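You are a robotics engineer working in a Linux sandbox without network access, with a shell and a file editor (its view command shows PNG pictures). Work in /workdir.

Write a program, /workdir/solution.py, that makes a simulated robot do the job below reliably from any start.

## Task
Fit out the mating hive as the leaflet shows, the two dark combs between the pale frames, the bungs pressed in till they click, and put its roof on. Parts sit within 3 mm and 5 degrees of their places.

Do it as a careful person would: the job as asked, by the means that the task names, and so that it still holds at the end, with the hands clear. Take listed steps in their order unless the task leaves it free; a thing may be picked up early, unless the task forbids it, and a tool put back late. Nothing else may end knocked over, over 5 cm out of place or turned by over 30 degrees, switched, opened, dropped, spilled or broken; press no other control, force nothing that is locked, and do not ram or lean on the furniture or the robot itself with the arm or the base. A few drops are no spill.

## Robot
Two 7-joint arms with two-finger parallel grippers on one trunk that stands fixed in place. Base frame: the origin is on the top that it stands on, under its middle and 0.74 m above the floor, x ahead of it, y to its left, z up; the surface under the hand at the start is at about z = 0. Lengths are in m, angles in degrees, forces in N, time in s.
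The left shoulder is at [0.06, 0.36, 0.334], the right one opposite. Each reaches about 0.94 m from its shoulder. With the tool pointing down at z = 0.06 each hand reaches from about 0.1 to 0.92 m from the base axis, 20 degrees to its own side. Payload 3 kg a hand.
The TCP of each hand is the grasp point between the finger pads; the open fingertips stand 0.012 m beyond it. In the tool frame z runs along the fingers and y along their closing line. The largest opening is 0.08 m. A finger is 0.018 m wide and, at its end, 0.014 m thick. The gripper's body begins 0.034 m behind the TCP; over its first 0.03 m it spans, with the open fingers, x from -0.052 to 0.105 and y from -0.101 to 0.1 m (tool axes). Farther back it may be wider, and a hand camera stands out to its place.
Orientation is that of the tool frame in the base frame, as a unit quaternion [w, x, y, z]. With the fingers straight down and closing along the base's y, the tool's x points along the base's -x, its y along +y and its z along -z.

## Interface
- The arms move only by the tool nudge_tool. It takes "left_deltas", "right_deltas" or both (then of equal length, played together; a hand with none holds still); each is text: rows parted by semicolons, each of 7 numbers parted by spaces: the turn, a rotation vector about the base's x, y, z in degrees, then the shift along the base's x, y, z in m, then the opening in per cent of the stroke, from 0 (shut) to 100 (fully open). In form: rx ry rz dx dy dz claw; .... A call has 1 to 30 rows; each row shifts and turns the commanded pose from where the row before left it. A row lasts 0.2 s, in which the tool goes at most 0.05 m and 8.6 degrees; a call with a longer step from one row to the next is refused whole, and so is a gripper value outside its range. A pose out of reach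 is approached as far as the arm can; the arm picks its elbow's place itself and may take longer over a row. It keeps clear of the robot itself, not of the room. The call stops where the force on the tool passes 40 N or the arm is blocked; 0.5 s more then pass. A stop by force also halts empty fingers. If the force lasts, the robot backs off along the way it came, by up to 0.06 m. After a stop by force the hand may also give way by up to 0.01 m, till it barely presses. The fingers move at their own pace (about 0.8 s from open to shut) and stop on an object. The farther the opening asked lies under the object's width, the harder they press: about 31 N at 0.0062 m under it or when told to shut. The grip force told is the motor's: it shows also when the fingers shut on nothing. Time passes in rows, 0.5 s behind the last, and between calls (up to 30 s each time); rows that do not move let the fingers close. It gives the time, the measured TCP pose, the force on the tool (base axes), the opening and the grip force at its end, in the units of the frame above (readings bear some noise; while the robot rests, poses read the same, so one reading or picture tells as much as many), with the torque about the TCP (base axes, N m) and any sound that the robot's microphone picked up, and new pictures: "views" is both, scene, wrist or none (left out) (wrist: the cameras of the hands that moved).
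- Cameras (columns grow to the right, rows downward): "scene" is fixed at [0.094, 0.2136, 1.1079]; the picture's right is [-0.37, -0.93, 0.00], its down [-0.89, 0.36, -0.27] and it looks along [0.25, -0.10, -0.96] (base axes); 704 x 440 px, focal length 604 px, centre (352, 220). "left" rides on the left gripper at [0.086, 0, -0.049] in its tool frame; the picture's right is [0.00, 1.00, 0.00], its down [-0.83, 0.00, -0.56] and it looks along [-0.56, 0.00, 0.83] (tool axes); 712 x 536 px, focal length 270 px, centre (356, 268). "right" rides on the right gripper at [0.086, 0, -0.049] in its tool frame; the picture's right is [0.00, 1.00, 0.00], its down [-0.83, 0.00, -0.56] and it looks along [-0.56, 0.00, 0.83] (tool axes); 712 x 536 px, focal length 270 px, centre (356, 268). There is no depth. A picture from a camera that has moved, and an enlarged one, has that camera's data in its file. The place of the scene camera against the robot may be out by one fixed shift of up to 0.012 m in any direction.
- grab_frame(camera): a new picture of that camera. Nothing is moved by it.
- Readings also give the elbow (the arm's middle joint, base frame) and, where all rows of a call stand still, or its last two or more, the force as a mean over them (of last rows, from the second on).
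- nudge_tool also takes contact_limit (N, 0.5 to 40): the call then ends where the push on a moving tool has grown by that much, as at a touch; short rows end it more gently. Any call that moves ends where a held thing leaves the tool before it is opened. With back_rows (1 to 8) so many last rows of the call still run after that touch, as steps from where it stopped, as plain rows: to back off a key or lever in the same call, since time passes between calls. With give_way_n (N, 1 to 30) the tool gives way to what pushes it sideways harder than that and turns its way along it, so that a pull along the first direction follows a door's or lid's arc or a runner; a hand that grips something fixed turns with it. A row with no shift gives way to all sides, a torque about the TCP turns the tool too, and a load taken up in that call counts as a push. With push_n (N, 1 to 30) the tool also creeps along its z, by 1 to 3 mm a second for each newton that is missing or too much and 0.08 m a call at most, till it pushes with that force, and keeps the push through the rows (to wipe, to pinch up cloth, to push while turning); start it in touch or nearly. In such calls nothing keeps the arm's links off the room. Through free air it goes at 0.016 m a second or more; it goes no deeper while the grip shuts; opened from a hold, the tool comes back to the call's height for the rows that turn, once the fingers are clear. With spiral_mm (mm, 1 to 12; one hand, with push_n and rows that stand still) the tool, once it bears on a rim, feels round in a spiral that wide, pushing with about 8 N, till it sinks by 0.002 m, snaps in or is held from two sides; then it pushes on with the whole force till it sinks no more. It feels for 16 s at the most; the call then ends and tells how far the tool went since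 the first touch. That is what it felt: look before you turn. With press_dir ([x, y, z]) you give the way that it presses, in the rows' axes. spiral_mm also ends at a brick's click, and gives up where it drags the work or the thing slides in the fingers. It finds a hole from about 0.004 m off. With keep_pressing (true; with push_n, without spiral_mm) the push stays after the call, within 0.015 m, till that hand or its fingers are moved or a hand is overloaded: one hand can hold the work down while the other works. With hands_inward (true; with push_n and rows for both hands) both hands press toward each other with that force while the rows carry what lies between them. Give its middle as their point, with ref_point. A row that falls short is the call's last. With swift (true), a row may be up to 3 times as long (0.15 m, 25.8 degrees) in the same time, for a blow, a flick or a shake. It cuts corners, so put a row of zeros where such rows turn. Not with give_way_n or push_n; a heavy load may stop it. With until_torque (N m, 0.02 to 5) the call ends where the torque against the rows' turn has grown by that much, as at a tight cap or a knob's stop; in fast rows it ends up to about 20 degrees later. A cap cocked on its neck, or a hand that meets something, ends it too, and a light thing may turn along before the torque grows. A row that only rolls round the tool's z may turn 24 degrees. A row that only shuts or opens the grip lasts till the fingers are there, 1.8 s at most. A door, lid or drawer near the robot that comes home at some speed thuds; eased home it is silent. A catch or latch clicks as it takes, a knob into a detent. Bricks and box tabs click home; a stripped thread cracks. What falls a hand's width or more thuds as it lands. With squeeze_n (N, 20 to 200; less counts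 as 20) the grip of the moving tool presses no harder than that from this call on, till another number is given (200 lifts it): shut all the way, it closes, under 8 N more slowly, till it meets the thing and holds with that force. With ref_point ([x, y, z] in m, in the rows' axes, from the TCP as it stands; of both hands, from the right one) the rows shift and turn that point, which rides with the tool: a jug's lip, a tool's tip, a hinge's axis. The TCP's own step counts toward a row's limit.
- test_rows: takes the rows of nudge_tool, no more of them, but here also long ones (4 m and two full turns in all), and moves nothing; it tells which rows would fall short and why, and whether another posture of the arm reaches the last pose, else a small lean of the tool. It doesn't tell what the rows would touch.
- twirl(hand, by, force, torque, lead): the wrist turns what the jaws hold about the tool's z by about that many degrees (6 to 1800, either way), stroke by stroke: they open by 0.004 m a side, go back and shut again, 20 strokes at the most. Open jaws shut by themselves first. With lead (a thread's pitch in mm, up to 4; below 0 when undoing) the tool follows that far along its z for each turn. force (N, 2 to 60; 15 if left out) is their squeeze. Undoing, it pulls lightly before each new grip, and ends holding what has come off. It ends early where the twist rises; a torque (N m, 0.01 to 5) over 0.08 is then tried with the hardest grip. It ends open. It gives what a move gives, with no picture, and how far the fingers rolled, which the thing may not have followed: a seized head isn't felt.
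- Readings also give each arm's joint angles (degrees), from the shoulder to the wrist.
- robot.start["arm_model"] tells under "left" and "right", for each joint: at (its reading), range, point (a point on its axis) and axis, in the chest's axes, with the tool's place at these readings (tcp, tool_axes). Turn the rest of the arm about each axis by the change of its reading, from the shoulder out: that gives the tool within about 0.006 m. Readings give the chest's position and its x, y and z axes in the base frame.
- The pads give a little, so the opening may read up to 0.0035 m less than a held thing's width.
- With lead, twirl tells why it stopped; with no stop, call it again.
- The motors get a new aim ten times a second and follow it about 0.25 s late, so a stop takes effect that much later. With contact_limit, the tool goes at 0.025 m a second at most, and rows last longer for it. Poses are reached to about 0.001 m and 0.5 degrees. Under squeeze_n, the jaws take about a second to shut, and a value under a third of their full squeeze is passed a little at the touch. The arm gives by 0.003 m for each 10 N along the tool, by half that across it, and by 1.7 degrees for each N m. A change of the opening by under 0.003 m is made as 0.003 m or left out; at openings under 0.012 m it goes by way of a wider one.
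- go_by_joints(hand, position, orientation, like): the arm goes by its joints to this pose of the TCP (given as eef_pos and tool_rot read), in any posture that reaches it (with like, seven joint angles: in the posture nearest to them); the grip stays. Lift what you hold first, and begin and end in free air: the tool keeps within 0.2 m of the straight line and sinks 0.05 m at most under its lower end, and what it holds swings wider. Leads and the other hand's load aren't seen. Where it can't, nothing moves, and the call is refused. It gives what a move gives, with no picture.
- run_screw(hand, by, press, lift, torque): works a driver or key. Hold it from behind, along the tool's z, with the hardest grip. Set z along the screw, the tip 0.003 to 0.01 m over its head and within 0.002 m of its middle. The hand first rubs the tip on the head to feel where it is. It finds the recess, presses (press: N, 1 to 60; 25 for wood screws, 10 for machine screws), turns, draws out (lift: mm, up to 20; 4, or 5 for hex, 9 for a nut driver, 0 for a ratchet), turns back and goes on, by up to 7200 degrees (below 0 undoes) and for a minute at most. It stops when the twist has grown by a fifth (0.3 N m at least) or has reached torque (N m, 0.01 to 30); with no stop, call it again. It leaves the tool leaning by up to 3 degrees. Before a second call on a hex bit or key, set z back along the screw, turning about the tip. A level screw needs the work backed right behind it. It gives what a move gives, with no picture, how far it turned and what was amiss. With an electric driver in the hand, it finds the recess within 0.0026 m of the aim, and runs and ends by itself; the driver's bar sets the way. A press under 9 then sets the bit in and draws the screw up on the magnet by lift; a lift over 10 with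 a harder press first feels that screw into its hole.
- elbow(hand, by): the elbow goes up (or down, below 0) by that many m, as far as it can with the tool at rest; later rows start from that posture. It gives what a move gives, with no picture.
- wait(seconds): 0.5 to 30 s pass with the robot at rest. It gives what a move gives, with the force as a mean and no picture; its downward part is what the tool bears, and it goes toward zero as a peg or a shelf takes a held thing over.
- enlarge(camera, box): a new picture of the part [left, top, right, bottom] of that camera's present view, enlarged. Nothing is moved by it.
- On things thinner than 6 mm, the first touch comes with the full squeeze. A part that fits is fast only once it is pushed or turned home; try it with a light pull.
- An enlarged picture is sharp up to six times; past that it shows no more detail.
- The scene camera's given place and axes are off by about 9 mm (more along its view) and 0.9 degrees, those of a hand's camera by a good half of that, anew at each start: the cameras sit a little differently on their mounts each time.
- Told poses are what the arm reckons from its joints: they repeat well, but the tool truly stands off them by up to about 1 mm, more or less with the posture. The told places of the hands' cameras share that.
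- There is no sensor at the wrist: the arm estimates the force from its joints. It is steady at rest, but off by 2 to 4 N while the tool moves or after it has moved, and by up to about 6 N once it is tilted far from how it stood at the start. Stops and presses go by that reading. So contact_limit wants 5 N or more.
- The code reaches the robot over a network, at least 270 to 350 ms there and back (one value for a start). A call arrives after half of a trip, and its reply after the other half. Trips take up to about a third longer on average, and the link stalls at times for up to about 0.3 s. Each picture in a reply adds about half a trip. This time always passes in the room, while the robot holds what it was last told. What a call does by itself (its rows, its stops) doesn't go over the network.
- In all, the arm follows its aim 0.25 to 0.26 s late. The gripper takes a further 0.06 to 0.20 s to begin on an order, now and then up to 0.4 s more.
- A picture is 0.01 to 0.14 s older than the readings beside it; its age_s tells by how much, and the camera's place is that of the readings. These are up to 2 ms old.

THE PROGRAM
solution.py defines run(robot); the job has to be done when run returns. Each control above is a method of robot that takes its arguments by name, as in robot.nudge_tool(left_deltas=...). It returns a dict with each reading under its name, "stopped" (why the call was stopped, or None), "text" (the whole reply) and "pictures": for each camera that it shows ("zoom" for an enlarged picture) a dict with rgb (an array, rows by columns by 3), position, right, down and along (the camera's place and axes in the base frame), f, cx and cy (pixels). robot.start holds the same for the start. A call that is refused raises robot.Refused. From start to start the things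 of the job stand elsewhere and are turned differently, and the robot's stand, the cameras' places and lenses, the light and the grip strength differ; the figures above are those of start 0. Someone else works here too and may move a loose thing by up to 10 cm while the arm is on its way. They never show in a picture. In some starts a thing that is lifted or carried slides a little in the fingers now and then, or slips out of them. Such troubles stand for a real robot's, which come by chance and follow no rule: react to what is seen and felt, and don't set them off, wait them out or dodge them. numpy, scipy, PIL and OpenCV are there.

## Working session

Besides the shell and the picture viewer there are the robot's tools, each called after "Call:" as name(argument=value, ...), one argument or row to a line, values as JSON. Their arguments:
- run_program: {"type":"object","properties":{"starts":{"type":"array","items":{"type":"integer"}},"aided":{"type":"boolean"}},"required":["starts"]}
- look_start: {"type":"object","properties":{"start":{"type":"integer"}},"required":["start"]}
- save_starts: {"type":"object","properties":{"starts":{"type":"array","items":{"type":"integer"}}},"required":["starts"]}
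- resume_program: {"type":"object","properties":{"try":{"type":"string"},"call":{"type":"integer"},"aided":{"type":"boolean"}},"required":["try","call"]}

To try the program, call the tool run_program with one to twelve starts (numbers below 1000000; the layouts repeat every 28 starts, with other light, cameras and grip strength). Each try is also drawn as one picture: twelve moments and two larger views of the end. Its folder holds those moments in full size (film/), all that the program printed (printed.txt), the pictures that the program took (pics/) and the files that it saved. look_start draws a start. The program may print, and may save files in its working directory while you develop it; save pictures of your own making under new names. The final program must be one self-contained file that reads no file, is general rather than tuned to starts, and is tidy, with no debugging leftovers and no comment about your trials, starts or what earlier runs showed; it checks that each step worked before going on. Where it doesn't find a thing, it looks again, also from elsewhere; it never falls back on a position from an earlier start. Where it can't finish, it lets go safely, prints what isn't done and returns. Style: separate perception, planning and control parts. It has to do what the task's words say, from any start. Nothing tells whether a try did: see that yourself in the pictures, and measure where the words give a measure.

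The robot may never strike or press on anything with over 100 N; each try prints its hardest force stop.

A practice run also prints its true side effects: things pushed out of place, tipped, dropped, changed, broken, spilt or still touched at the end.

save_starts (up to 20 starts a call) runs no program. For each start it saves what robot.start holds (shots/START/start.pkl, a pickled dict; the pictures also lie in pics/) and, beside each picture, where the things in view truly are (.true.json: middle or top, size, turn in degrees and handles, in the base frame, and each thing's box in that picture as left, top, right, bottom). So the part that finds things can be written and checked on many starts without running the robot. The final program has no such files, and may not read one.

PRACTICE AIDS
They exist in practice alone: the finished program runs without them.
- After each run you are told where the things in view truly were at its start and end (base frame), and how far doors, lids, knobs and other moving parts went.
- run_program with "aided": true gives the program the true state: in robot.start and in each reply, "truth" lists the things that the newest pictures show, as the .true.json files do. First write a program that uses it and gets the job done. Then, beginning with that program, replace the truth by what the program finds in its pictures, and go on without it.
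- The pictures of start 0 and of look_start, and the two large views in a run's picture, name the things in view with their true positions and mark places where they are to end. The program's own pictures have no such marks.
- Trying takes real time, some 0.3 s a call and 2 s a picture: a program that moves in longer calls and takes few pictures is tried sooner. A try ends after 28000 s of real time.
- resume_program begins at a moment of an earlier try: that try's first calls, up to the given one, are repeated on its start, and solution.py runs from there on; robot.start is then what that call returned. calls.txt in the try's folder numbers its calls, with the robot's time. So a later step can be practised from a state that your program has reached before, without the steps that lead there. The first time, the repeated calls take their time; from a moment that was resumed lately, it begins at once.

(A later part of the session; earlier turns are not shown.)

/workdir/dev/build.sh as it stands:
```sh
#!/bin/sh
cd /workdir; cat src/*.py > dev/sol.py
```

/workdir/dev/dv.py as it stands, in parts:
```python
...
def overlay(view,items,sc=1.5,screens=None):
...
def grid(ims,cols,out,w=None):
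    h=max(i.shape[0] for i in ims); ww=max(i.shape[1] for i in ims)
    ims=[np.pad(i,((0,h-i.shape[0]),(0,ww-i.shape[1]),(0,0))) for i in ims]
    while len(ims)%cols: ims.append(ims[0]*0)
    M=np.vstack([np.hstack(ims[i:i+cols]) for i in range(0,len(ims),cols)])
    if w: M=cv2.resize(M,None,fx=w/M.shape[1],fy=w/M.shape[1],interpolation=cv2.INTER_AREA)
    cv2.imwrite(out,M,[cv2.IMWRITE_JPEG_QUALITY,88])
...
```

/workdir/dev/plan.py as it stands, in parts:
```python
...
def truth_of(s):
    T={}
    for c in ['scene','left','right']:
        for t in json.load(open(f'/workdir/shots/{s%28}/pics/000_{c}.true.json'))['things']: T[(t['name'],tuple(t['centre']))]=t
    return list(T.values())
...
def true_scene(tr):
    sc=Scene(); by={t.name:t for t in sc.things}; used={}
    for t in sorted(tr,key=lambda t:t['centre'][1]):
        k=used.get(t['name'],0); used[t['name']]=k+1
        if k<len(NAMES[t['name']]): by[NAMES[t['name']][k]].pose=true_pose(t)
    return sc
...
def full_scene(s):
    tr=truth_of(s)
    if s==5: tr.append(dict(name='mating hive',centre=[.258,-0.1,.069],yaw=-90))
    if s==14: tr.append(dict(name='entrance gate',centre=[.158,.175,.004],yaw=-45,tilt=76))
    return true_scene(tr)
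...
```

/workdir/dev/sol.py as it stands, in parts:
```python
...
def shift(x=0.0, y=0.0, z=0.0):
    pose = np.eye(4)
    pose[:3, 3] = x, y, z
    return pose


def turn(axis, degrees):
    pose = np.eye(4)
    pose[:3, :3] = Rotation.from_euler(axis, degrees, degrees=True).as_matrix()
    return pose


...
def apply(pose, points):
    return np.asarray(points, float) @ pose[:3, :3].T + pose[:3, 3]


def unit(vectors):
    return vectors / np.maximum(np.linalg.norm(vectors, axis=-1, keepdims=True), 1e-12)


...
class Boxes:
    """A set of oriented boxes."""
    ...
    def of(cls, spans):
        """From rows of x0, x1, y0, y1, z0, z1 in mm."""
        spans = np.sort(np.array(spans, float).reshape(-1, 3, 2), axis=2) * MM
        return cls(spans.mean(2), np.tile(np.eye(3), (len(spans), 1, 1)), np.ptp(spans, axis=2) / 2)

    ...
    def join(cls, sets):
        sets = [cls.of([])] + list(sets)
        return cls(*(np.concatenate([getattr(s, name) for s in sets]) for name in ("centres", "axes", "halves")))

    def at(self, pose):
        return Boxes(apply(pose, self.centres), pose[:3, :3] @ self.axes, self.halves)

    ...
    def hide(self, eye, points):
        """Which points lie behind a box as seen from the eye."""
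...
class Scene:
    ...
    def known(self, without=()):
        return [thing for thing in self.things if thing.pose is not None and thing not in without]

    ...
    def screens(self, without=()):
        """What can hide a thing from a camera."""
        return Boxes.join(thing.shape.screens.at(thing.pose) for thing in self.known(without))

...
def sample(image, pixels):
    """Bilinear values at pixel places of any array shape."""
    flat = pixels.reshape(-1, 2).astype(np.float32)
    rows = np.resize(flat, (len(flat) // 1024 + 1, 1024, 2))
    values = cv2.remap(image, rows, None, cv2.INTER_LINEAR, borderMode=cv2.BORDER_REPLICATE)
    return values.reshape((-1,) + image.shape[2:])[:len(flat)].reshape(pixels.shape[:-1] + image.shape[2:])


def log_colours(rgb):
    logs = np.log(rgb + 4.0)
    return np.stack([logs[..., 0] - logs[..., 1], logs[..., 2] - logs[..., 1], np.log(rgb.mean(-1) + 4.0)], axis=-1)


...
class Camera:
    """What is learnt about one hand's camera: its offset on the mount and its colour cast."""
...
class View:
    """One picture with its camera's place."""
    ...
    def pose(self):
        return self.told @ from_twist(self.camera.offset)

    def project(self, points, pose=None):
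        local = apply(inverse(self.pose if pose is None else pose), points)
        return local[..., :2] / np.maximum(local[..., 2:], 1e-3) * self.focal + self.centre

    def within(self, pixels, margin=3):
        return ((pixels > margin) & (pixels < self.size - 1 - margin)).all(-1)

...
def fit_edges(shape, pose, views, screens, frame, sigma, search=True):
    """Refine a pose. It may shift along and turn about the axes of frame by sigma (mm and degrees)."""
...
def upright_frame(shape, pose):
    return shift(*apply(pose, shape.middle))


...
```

View /workdir/dev/a.jpg

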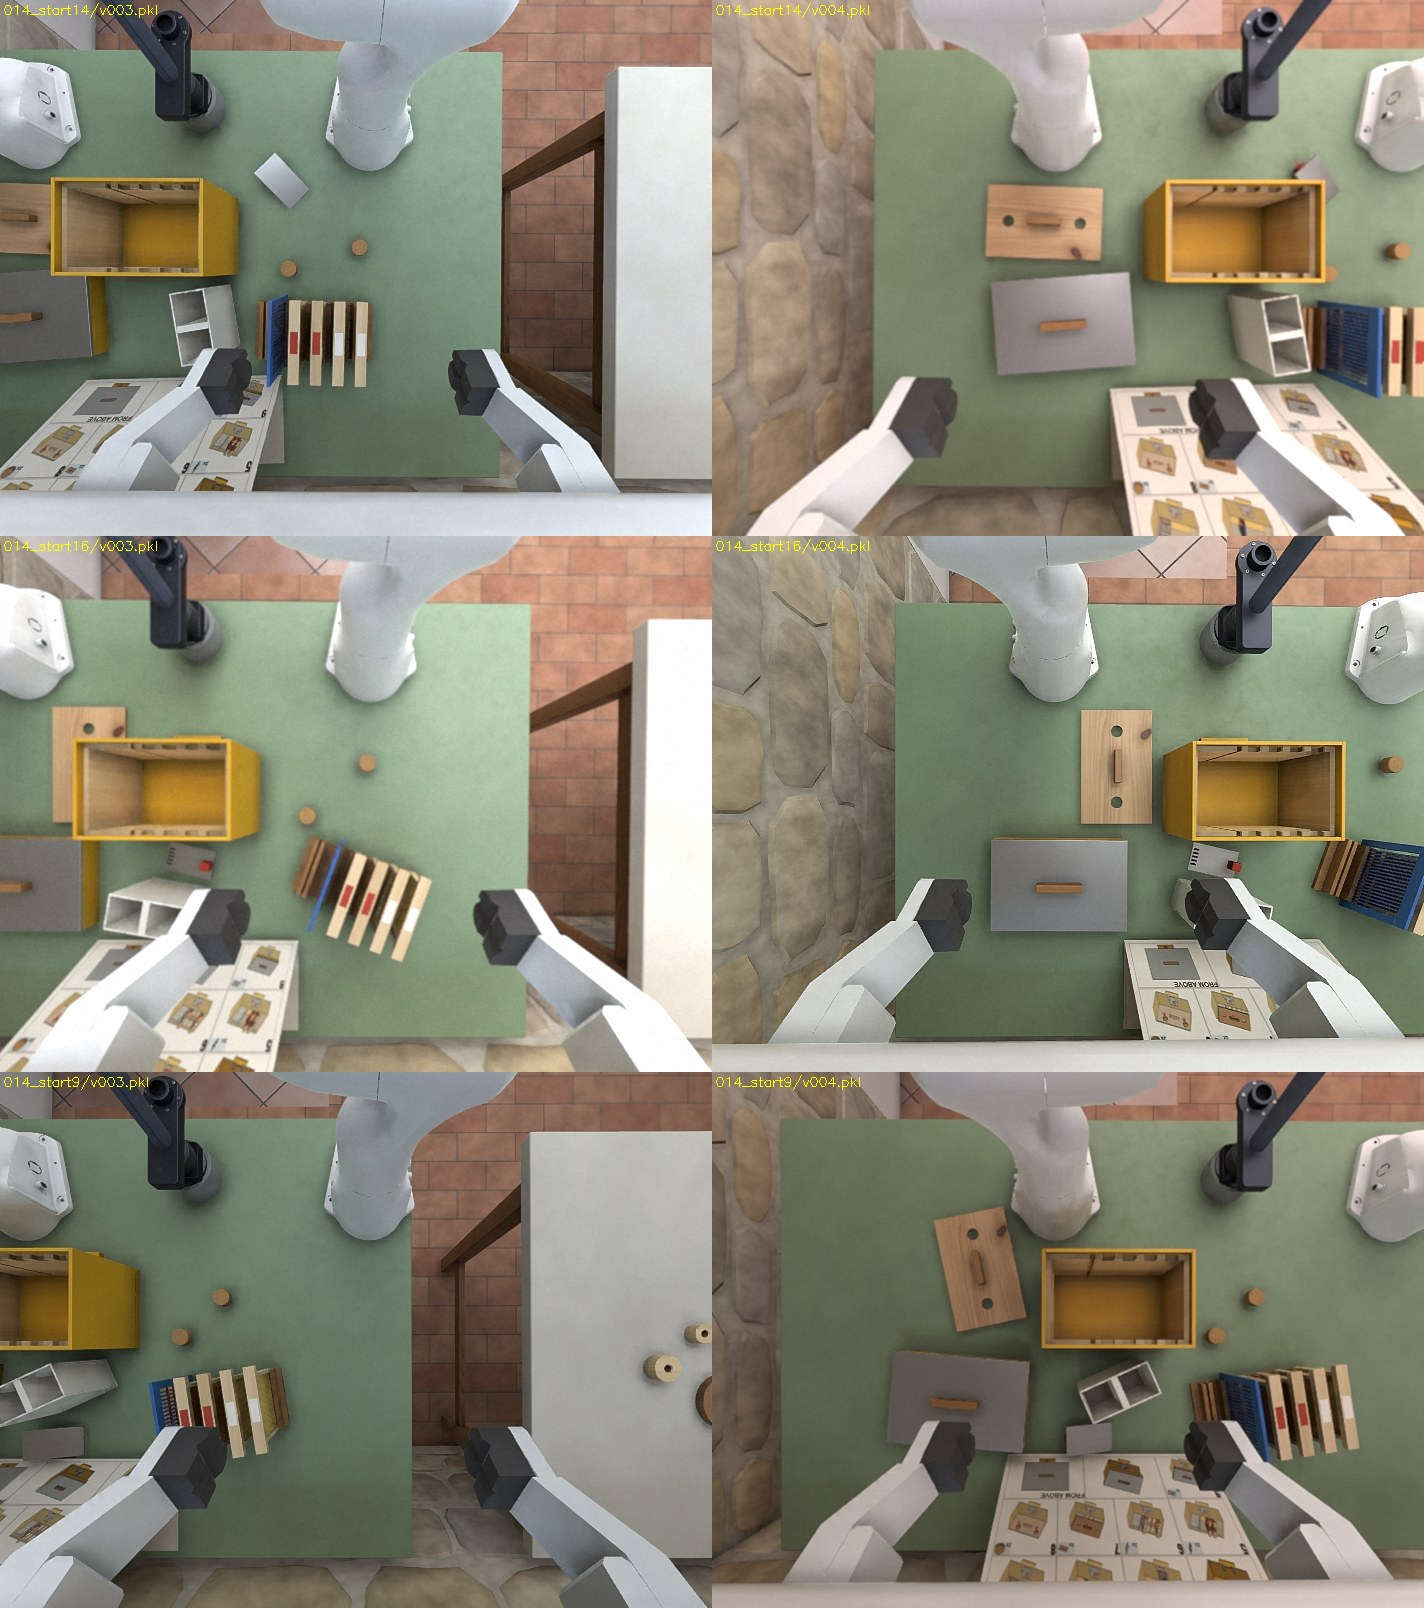

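```bash
cd /workdir/dev; python3 - <<'E'
from plan import *
for s in range(28):
    g=[t for t in truth_of(s) if t['name']=='entrance gate']
    print(s,[(t['centre'],t['yaw'],t['tilt'],t['foot_top_z']) for t in g], [ (t['name'],t['tilt']) for t in truth_of(s) if t['tilt'] and t['name']!='entrance gate'])
E
```

```text
0 [([0.601, 0.079, 0.004], 1.0, 76, [-0.02, 0.028])] []
1 [([0.509, 0.287, 0.004], 102.0, 76, [-0.02, 0.028])] []
2 [([0.307, 0.498, 0.004], 114.0, 76, [-0.02, 0.028])] []
3 [([0.304, 0.25, 0.004], 59.0, 76, [-0.02, 0.028])] []
4 [([0.577, -0.062, 0.004], -17.0, 76, [-0.02, 0.028])] []
5 [([0.49, -0.002, 0.004], -168.0, 76, [-0.02, 0.028])] []
6 [([0.595, -0.252, 0.004], 4.0, 76, [-0.02, 0.028])] []
7 [([0.254, 0.01, 0.004], -116.0, 76, [-0.02, 0.028])] []
8 [([0.505, -0.007, 0.004], 174.0, 76, [-0.02, 0.028])] []
9 [([0.552, -0.29, 0.004], 1.0, 76, [-0.02, 0.028])] []
10 [([0.194, -0.01, 0.004], 167.0, 76, [-0.02, 0.028])] []
11 [([0.27, 0.493, 0.004], -145.0, 76, [-0.02, 0.028])] []
12 [([0.533, -0.235, 0.004], -163.0, 76, [-0.02, 0.028])] []
13 [([0.303, 0.358, 0.004], 126.0, 76, [-0.02, 0.028])] []
14 [] []
15 [([0.461, -0.201, 0.004], -86.0, 76, [-0.02, 0.028])] []
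16 [([0.469, -0.018, 0.012], -13.0, 90, [0.0, 0.024])] []
17 [([0.66, 0.376, 0.004], 76.0, 76, [-0.02, 0.028])] []
18 [([0.282, 0.295, 0.004], -100.0, 76, [-0.02, 0.028])] []
19 [([0.48, 0.008, 0.004], 90.0, 76, [-0.02, 0.028])] []
20 [([0.532, -0.153, 0.004], -67.0, 76, [-0.02, 0.028])] []
21 [([0.471, -0.075, 0.004], -175.0, 76, [-0.02, 0.028])] []
22 [([0.6, 0.056, 0.004], -84.0, 76, [-0.02, 0.028])] []
23 [([0.483, -0.177, 0.004], 173.0, 76, [-0.02, 0.028])] []
24 [([0.163, 0.114, 0.004], 40.0, 76, [-0.02, 0.028])] []
25 [([0.571, 0.347, 0.004], 14.0, 76, [-0.02, 0.028])] []
26 [([0.467, -0.187, 0.004], -41.0, 76, [-0.02, 0.028])] []
27 [([0.465, -0.201, 0.004], -123.0, 76, [-0.02, 0.028])] []
```

```bash
cd /workdir/dev; sh build.sh; cat > data.py <<'E'
from plan import *
def load(f,cam=None):
    d=pickle.load(open(f,'rb')); cam=cam or Camera()
    if not cam.offset.any(): cam.offset=d['offset'].copy()
    v=View(d['P'],cam,Boxes(*d['screens'])); v.d=d; v.f=f; return v
def start_of(f): return int(f.split('_start')[1].split('/')[0].split('_')[0])
def scene_of(v):
    s=start_of(v.f); full=full_scene(s%28); 
    if 'truth' in v.d['reply']:
        loose=true_scene(v.d['reply']['truth'])
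        for a,b in zip(full.things,loose.things):
            if b.pose is not None: a.pose=b.pose
    if s%28==16 and full.parts[0].pose[2,3]<0.03: full.parts[0].pose=shift(.469,-.018,.012)@turn('z',-13-90)@turn('y',90)@shift(.01,0,-.05)
    return full
E
python3 - <<'E'
from data import *
ims=[]
for s in (16,0,5):
  for k in (3,4):
    v=load(f'../runs/014_start{s}/v00{k}.pkl'); sc=scene_of(v); items=[]
    for t in sc.known():
        f=fit_edges(t.shape,t.pose,[v],sc.screens([t]),upright_frame(t.shape,t.pose),(6,6,.5,.2,.2,1.5))
        print(s,k,t.name,f'{f.support:.2f} {f.count}',((f.pose-t.pose)[:3,3]*1e3).round(1),end=' | ') if f.count>15 and t.name in('hive','leaflet','roof','crown board','gate','rack') else 0
        items.append((t.shape,f.pose))
    print(); ims.append(overlay(v,items,1.3))
grid(ims[:4],2,'a.jpg')
E
```

```text
16 3 hive 0.75 608 [-7.3 -2.9  0.4] | 16 3 rack 0.62 270 [-3.5 -2.4  0. ] | 16 3 leaflet 0.91 61 [-1.9 -4.  -0. ] | 16 3 gate 0.70 184 [-5.  -5.8  0. ] | 16 3 crown board 0.70 140 [-10.5 -11.5   0.1] | 16 3 roof 0.84 186 [-6.7 -5.4  0.1] | 
16 4 hive 0.83 608 [-6.  -5.2 -0.3] | 16 4 rack 1.00 128 [-7.3 -9.6 -0.1] | 16 4 leaflet 0.82 60 [-5.7 -0.2 -0. ] | 16 4 gate 0.80 163 [-6.9 -3.9 -0.1] | 16 4 crown board 0.99 264 [-6.6 -1.3 -0. ] | 16 4 roof 0.88 256 [-8.5 -2.6 -0.2] | 
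0 3 hive 0.66 608 [-5.5  8.1  0.1] | 0 3 rack 0.70 288 [-1.7  9.5  0. ] | 0 3 leaflet 0.97 32 [ 3.6 12.   0. ] | 0 3 gate 0.78 77 [ 1.4  8.7 -0. ] | 0 3 crown board 0.83 222 [-4.1  3.3  0.1] | 0 3 roof 0.95 266 [-0.4  6.   0.1] | 
0 4 hive 0.75 602 [ 2.1 -0.7 -0.2] | 0 4 rack 0.94 154 [-1. -5. -0.] | 0 4 leaflet 0.98 52 [0.8 4.  0. ] | 0 4 gate 0.52 49 [-3.7 -3.4 -0. ] | 0 4 crown board 0.99 271 [ 2.4  1.8 -0.1] | 0 4 roof 0.83 230 [-0.8  2.5 -0.1] | 
5 3 hive 0.98 560 [-0.7  4.4 -0.3] | 5 3 rack 0.75 191 [ 2.4  2.1 -0. ] | 5 3 leaflet 0.83 51 [ 2.9 -3.5  0. ] | 5 3 gate 0.86 175 [1.1 2.1 0. ] | 5 3 crown board 1.00 26 [-0.8  2.2 -0. ] | 5 3 roof 0.92 318 [0.1 2.1 0.1] | 
5 4 hive 0.97 560 [-0.5  0.3 -0. ] | 5 4 rack 0.99 116 [0.8 1.  0. ] | 5 4 leaflet 0.94 48 [ 1.5  0.1 -0. ] | 5 4 gate 0.98 105 [0.3 1.5 0. ] | 5 4 crown board 0.98 226 [-0.5  0.8  0.1] | 5 4 roof 0.98 238 [-0.1  0.1 -0.1] | 
```

View /workdir/dev/a.jpg

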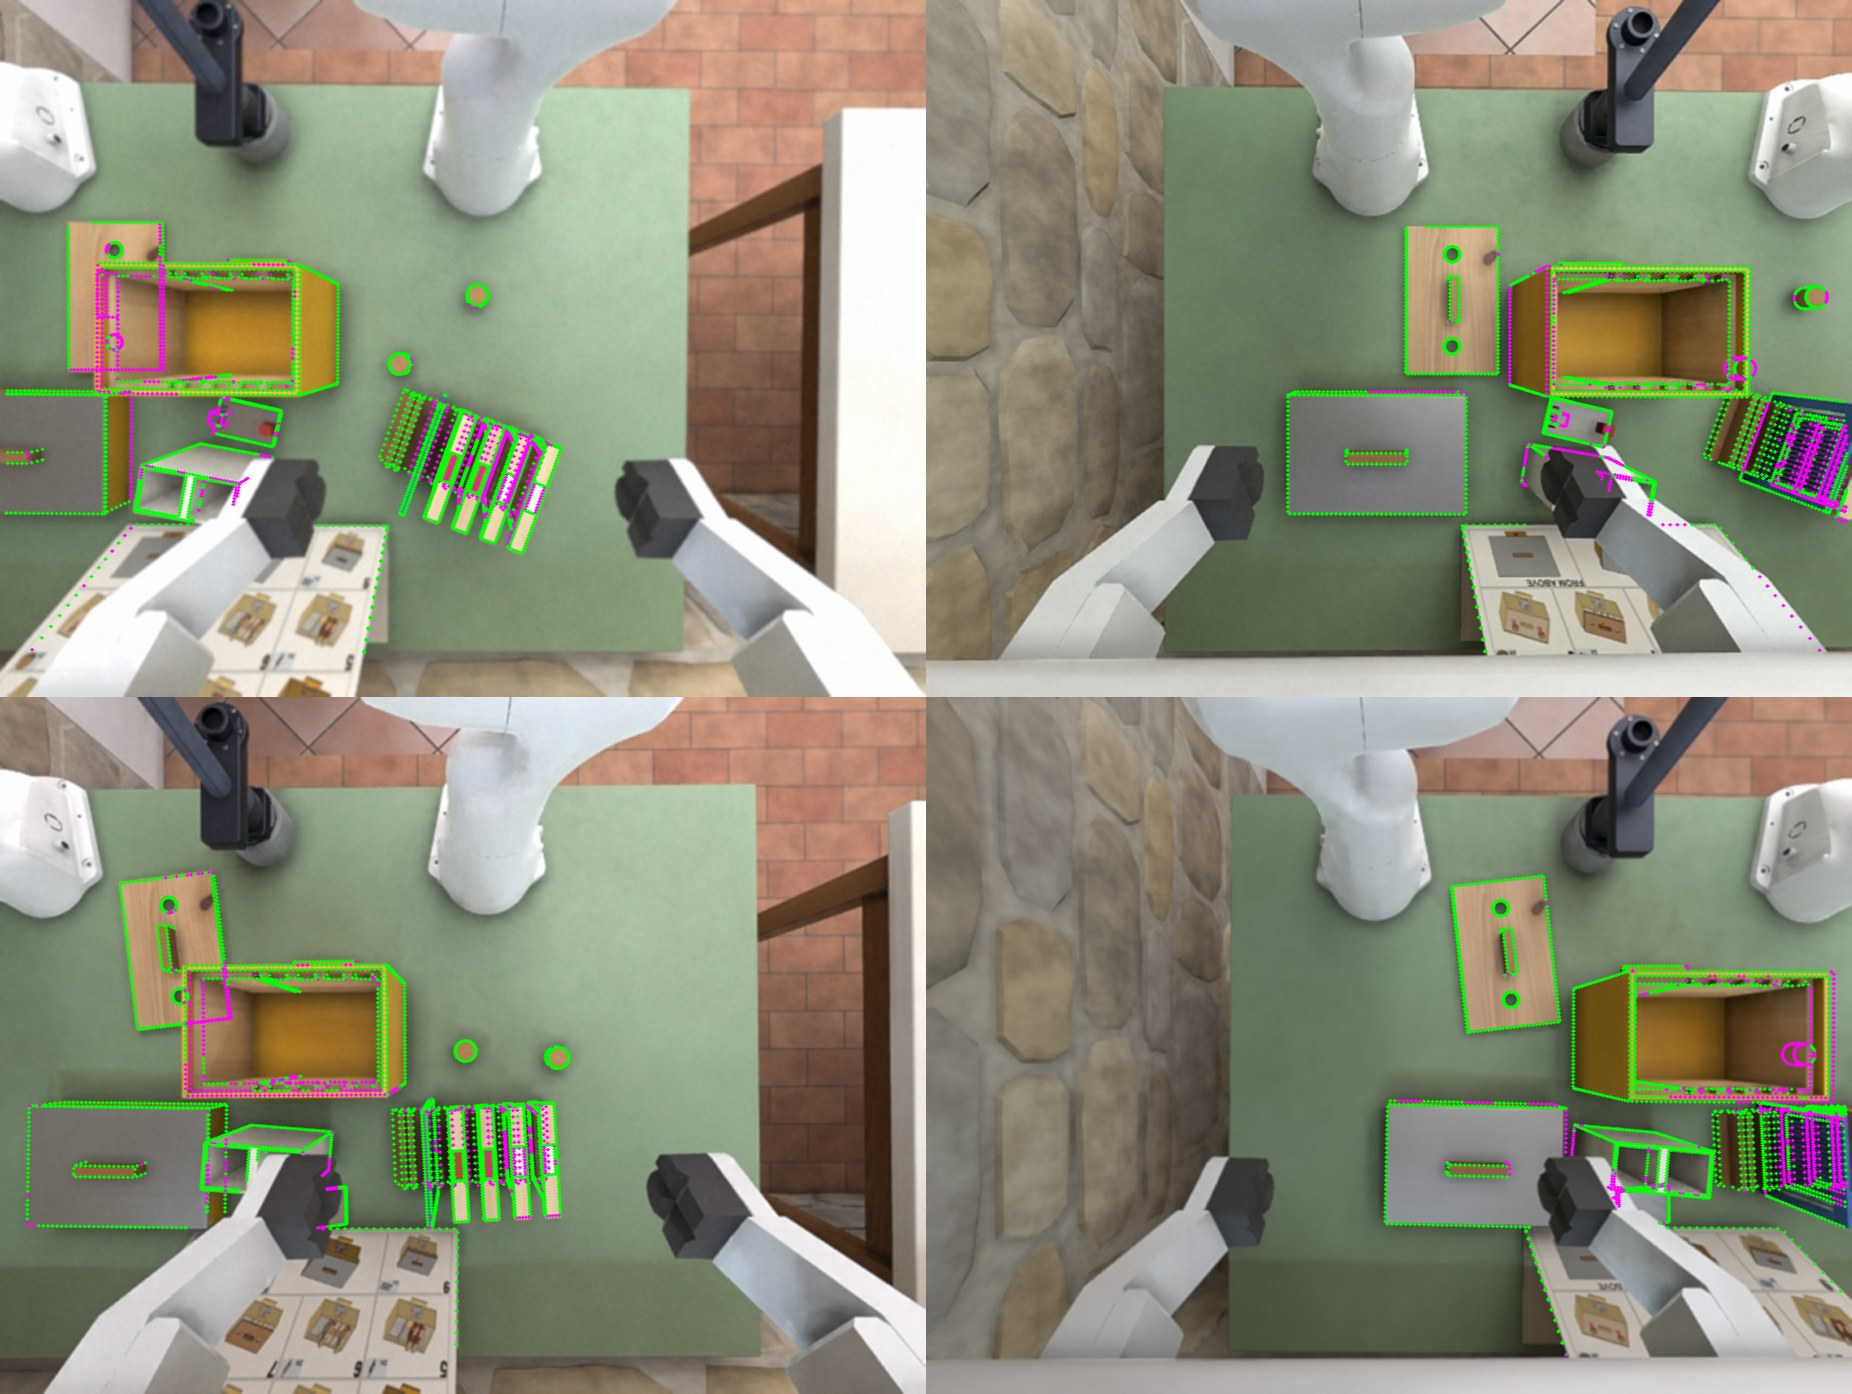

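```bash
cd /workdir/dev; sed -i "s/turn('z',-13-90)/turn('z',-13+90)/" data.py; cat > col.py <<'E'
from data import *
import collections
S=collections.defaultdict(list)
for f in sys.argv[1:]:
    v=load(f); sc=scene_of(v)
    big=Boxes(v.screens.centres,v.screens.axes,v.screens.halves+0.005)
    for t in sc.known():
        fit=fit_edges(t.shape,t.pose,[v],sc.screens([t]),upright_frame(t.shape,t.pose),(6,6,.5,.2,.2,1.5))
        if fit.support<0.7 or fit.count<20: continue
        p,n,m=t.shape.faces; w=apply(fit.pose,p); n=n@fit.pose[:3,:3].T; eye=v.pose[:3,3]; si=unit(eye-w)
        ok=((n*si).sum(1)>0.3)&v.within(v.project(w),5)&(w[:,2]>0.002)
        ok[ok]=~Boxes.join([t.shape.screens.at(fit.pose),big,sc.screens([t])]).hide(eye,(w+n*0.001)[ok])
        c=sample(v.colours,v.project(w))
        for mm in set(m):
            for up in (True,False):
                k=ok&(m==mm)&((n[:,2]>0.5)==up)
                if k.sum()>3: S[mm,t.name.replace('first ','').replace('second ',''),'top' if up else 'side'].append(c[k][np.random.default_rng(0).integers(0,k.sum(),30)])
pickle.dump(dict(S),open('col.pkl','wb'))
for k in sorted(S):
    c=np.vstack(S[k]); q=np.percentile(c,[5,50,95],axis=0).T
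    print(f'{k[0]:7s}{k[1]:12s}{k[2]:5s}{len(S[k]):3d} ',' | '.join(' '.join(f'{x:5.2f}' for x in r) for r in q))
E
python3 col.py ../runs/014_*/v00*.pkl
```

```text
blue   excluder    side  13  -0.39 -0.05  0.33 |  0.04  0.48  0.64 | -1.29 -0.70 -0.17
blue   excluder    top   16  -0.33 -0.27 -0.17 |  0.56  0.62  0.64 | -0.16 -0.06  0.11
brown  comb        side  12   0.27  0.48  0.81 | -1.02 -0.26  0.12 | -1.84 -1.24  0.13
brown  rack        side  12   0.16  0.48  0.59 | -0.50 -0.37  0.24 | -1.36 -0.91 -0.12
brown  rack        top   16   0.23  0.40  0.48 | -0.28 -0.14  0.15 | -1.41 -0.42  0.04
cork   bung        side  19   0.24  0.33  0.40 | -0.37 -0.22 -0.14 | -0.81 -0.59 -0.30
cork   bung        top   32   0.33  0.37  0.39 | -0.19 -0.17 -0.15 | -0.03  0.08  0.20
cork   crown board side   6   0.42  0.45  0.53 | -0.33 -0.21 -0.15 | -0.68 -0.53 -0.32
cork   crown board top   13   0.36  0.42  0.44 | -0.23 -0.17 -0.07 | -0.17 -0.06  0.23
cork   roof        side   3   0.33  0.36  0.45 | -0.21 -0.04  0.02 | -0.76 -0.42 -0.38
cork   roof        top    9   0.43  0.45  0.47 | -0.25 -0.20 -0.15 | -0.28 -0.09 -0.02
metal  gate        side   7   0.04  0.11  0.27 |  0.04  0.12  0.19 | -0.68 -0.15  0.39
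metal  gate        top   14   0.09  0.14  0.27 | -0.21  0.19  0.21 | -0.40  0.19  0.80
metal  roof        side   4   0.14  0.15  0.19 |  0.04  0.10  0.15 | -0.33 -0.16 -0.01
metal  roof        top   16   0.12  0.15  0.17 |  0.12  0.19  0.22 | -0.30 -0.07  0.34
pale   comb        side  21   0.20  0.28  0.44 | -0.27 -0.10  0.04 | -1.08 -0.48  0.45
pale   comb        top   29   0.22  0.25  0.49 | -0.38 -0.01  0.02 | -1.16  0.42  0.54
pale   hive        side  18   0.33  0.42  0.51 | -0.71 -0.33 -0.14 | -1.07 -0.45 -0.04
pale   hive        top   18   0.26  0.29  0.35 | -0.27 -0.08 -0.01 | -0.55 -0.00  0.28
pale   pale frame  side  11   0.21  0.28  0.34 | -0.21 -0.11 -0.02 | -0.91 -0.32  0.13
pale   pale frame  top   18   0.22  0.24  0.26 | -0.02  0.00  0.02 |  0.33  0.44  0.56
paper  leaflet     top   19   0.14  0.17  0.34 | -0.14  0.14  0.15 | -0.35  0.33  0.57
pine   crown board side   3   0.28  0.30  0.33 | -0.31 -0.13 -0.06 | -0.71 -0.36  0.11
pine   crown board top   15   0.30  0.33  0.36 | -0.09 -0.06 -0.01 | -0.06  0.17  0.43
red    comb        top   26   0.58  0.74  0.87 | -0.04 -0.00  0.02 | -0.22 -0.07  0.10
red    gate        side   5   0.27  0.76  1.19 | -0.16 -0.03  0.13 | -1.37 -0.81 -0.02
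red    gate        top    2   0.55  0.90  1.05 |  0.00  0.04  0.09 | -0.48 -0.33 -0.24
white  feeder      side  14   0.10  0.15  0.19 | -0.01  0.12  0.15 | -0.52  0.01  0.27
white  feeder      top   16   0.12  0.14  0.17 |  0.11  0.15  0.18 | -0.59  0.39  0.71
white  pale frame  top   18   0.13  0.15  0.17 |  0.15  0.16  0.17 |  0.55  0.63  0.75
yellow hive        side  18   0.30  0.40  0.48 | -1.19 -0.97 -0.14 | -0.66 -0.36  0.06
yellow hive        top   18   0.34  0.44  0.49 | -1.14 -0.71 -0.47 | -0.59 -0.13  0.36
yellow pale frame  side   7   0.23  0.29  0.42 | -0.79 -0.47  0.04 | -1.44 -0.27  0.55
yellow roof        side   8   0.24  0.36  0.41 | -1.17 -0.76 -0.16 | -0.92 -0.59 -0.30
```

```bash
cd /workdir/dev; python3 - <<'E'
from data import *
R=[]
for s in range(28):
    S=pickle.load(open(f'../shots/{s}/start.pkl','rb'))
    for c in ('left','right'):
        v=View(S['pictures'][c],Camera(),Boxes.of([])); col=log_colours(v.image)[::4,::4].reshape(-1,3)
        g=col[(col[:,0]+col[:,1]<-0.17)&(np.abs(col[:,0]-col[:,1])<0.35)]
        R.append(np.r_[v.camera.table_colour,np.median(g,0),len(g)/len(col)])
R=np.array(R); print(np.percentile(R,[0,10,50,90,100],axis=0)); print(np.abs(R[:,:3]-R[:,3:6]).max(0)); print(np.percentile(R[:,0]+R[:,1],[0,50,100]),np.percentile(R[:,0]-R[:,1],[0,50,100]))
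E
```

```text
[[-0.1868 -0.2418  4.2756 -0.1863 -0.2462  4.2737  0.234 ]
 [-0.168  -0.232   4.4686 -0.1678 -0.2336  4.4473  0.257 ]
 [-0.1321 -0.2017  4.6612 -0.1317 -0.202   4.6519  0.3045]
 [-0.0916 -0.1731  4.8612 -0.0901 -0.1735  4.8559  0.3544]
 [ 0.1542 -0.0527  5.0323 -0.0166 -0.0522  5.0289  0.3901]]
[0.1708 0.0228 0.1357]
[-0.3797 -0.336  -0.0692] [-0.1106  0.0646  0.3776]
```

```bash
cd /workdir/dev; python3 - <<'E'
from data import *
R=[];ims=[]
for s in range(28):
    S=pickle.load(open(f'../shots/{s}/start.pkl','rb'))
    for c in ('left','right'):
        v=View(S['pictures'][c],Camera(),Boxes.of([])); col=log_colours(v.image)[::4,::4].reshape(-1,3)
        g=col[(col[:,0]+col[:,1]<-0.17)&(np.abs(col[:,0]-col[:,1])<0.35)]
        m=np.median(g,0)
        if m[0]>-0.08 or m[1]>-0.15: print(s,c,v.camera.table_colour,m,len(g)/len(col)); ims.append(S['pictures'][c]['rgb'][...,::-1])
grid(ims[:6],3,'a.jpg',1500)
E
```

```text
1 right [-0.0736 -0.2321  4.4838] [-0.0545 -0.2313  4.4318] 0.2948180446084186
7 right [-0.0845 -0.2398  4.6964] [-0.0702 -0.2448  4.5881] 0.31422941472413213
9 right [-0.0813 -0.2305  4.5914] [-0.0688 -0.2353  4.513 ] 0.259768572866007
12 left [-0.1633 -0.0527  4.7012] [-0.1632 -0.0522  4.7102] 0.3315025993627369
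14 right [-0.0773 -0.2207  4.6611] [-0.0609 -0.2252  4.6355] 0.2719688076471575
23 left [ 0.1542 -0.2234  4.7872] [-0.0166 -0.2462  4.6515] 0.2541505953379172
```

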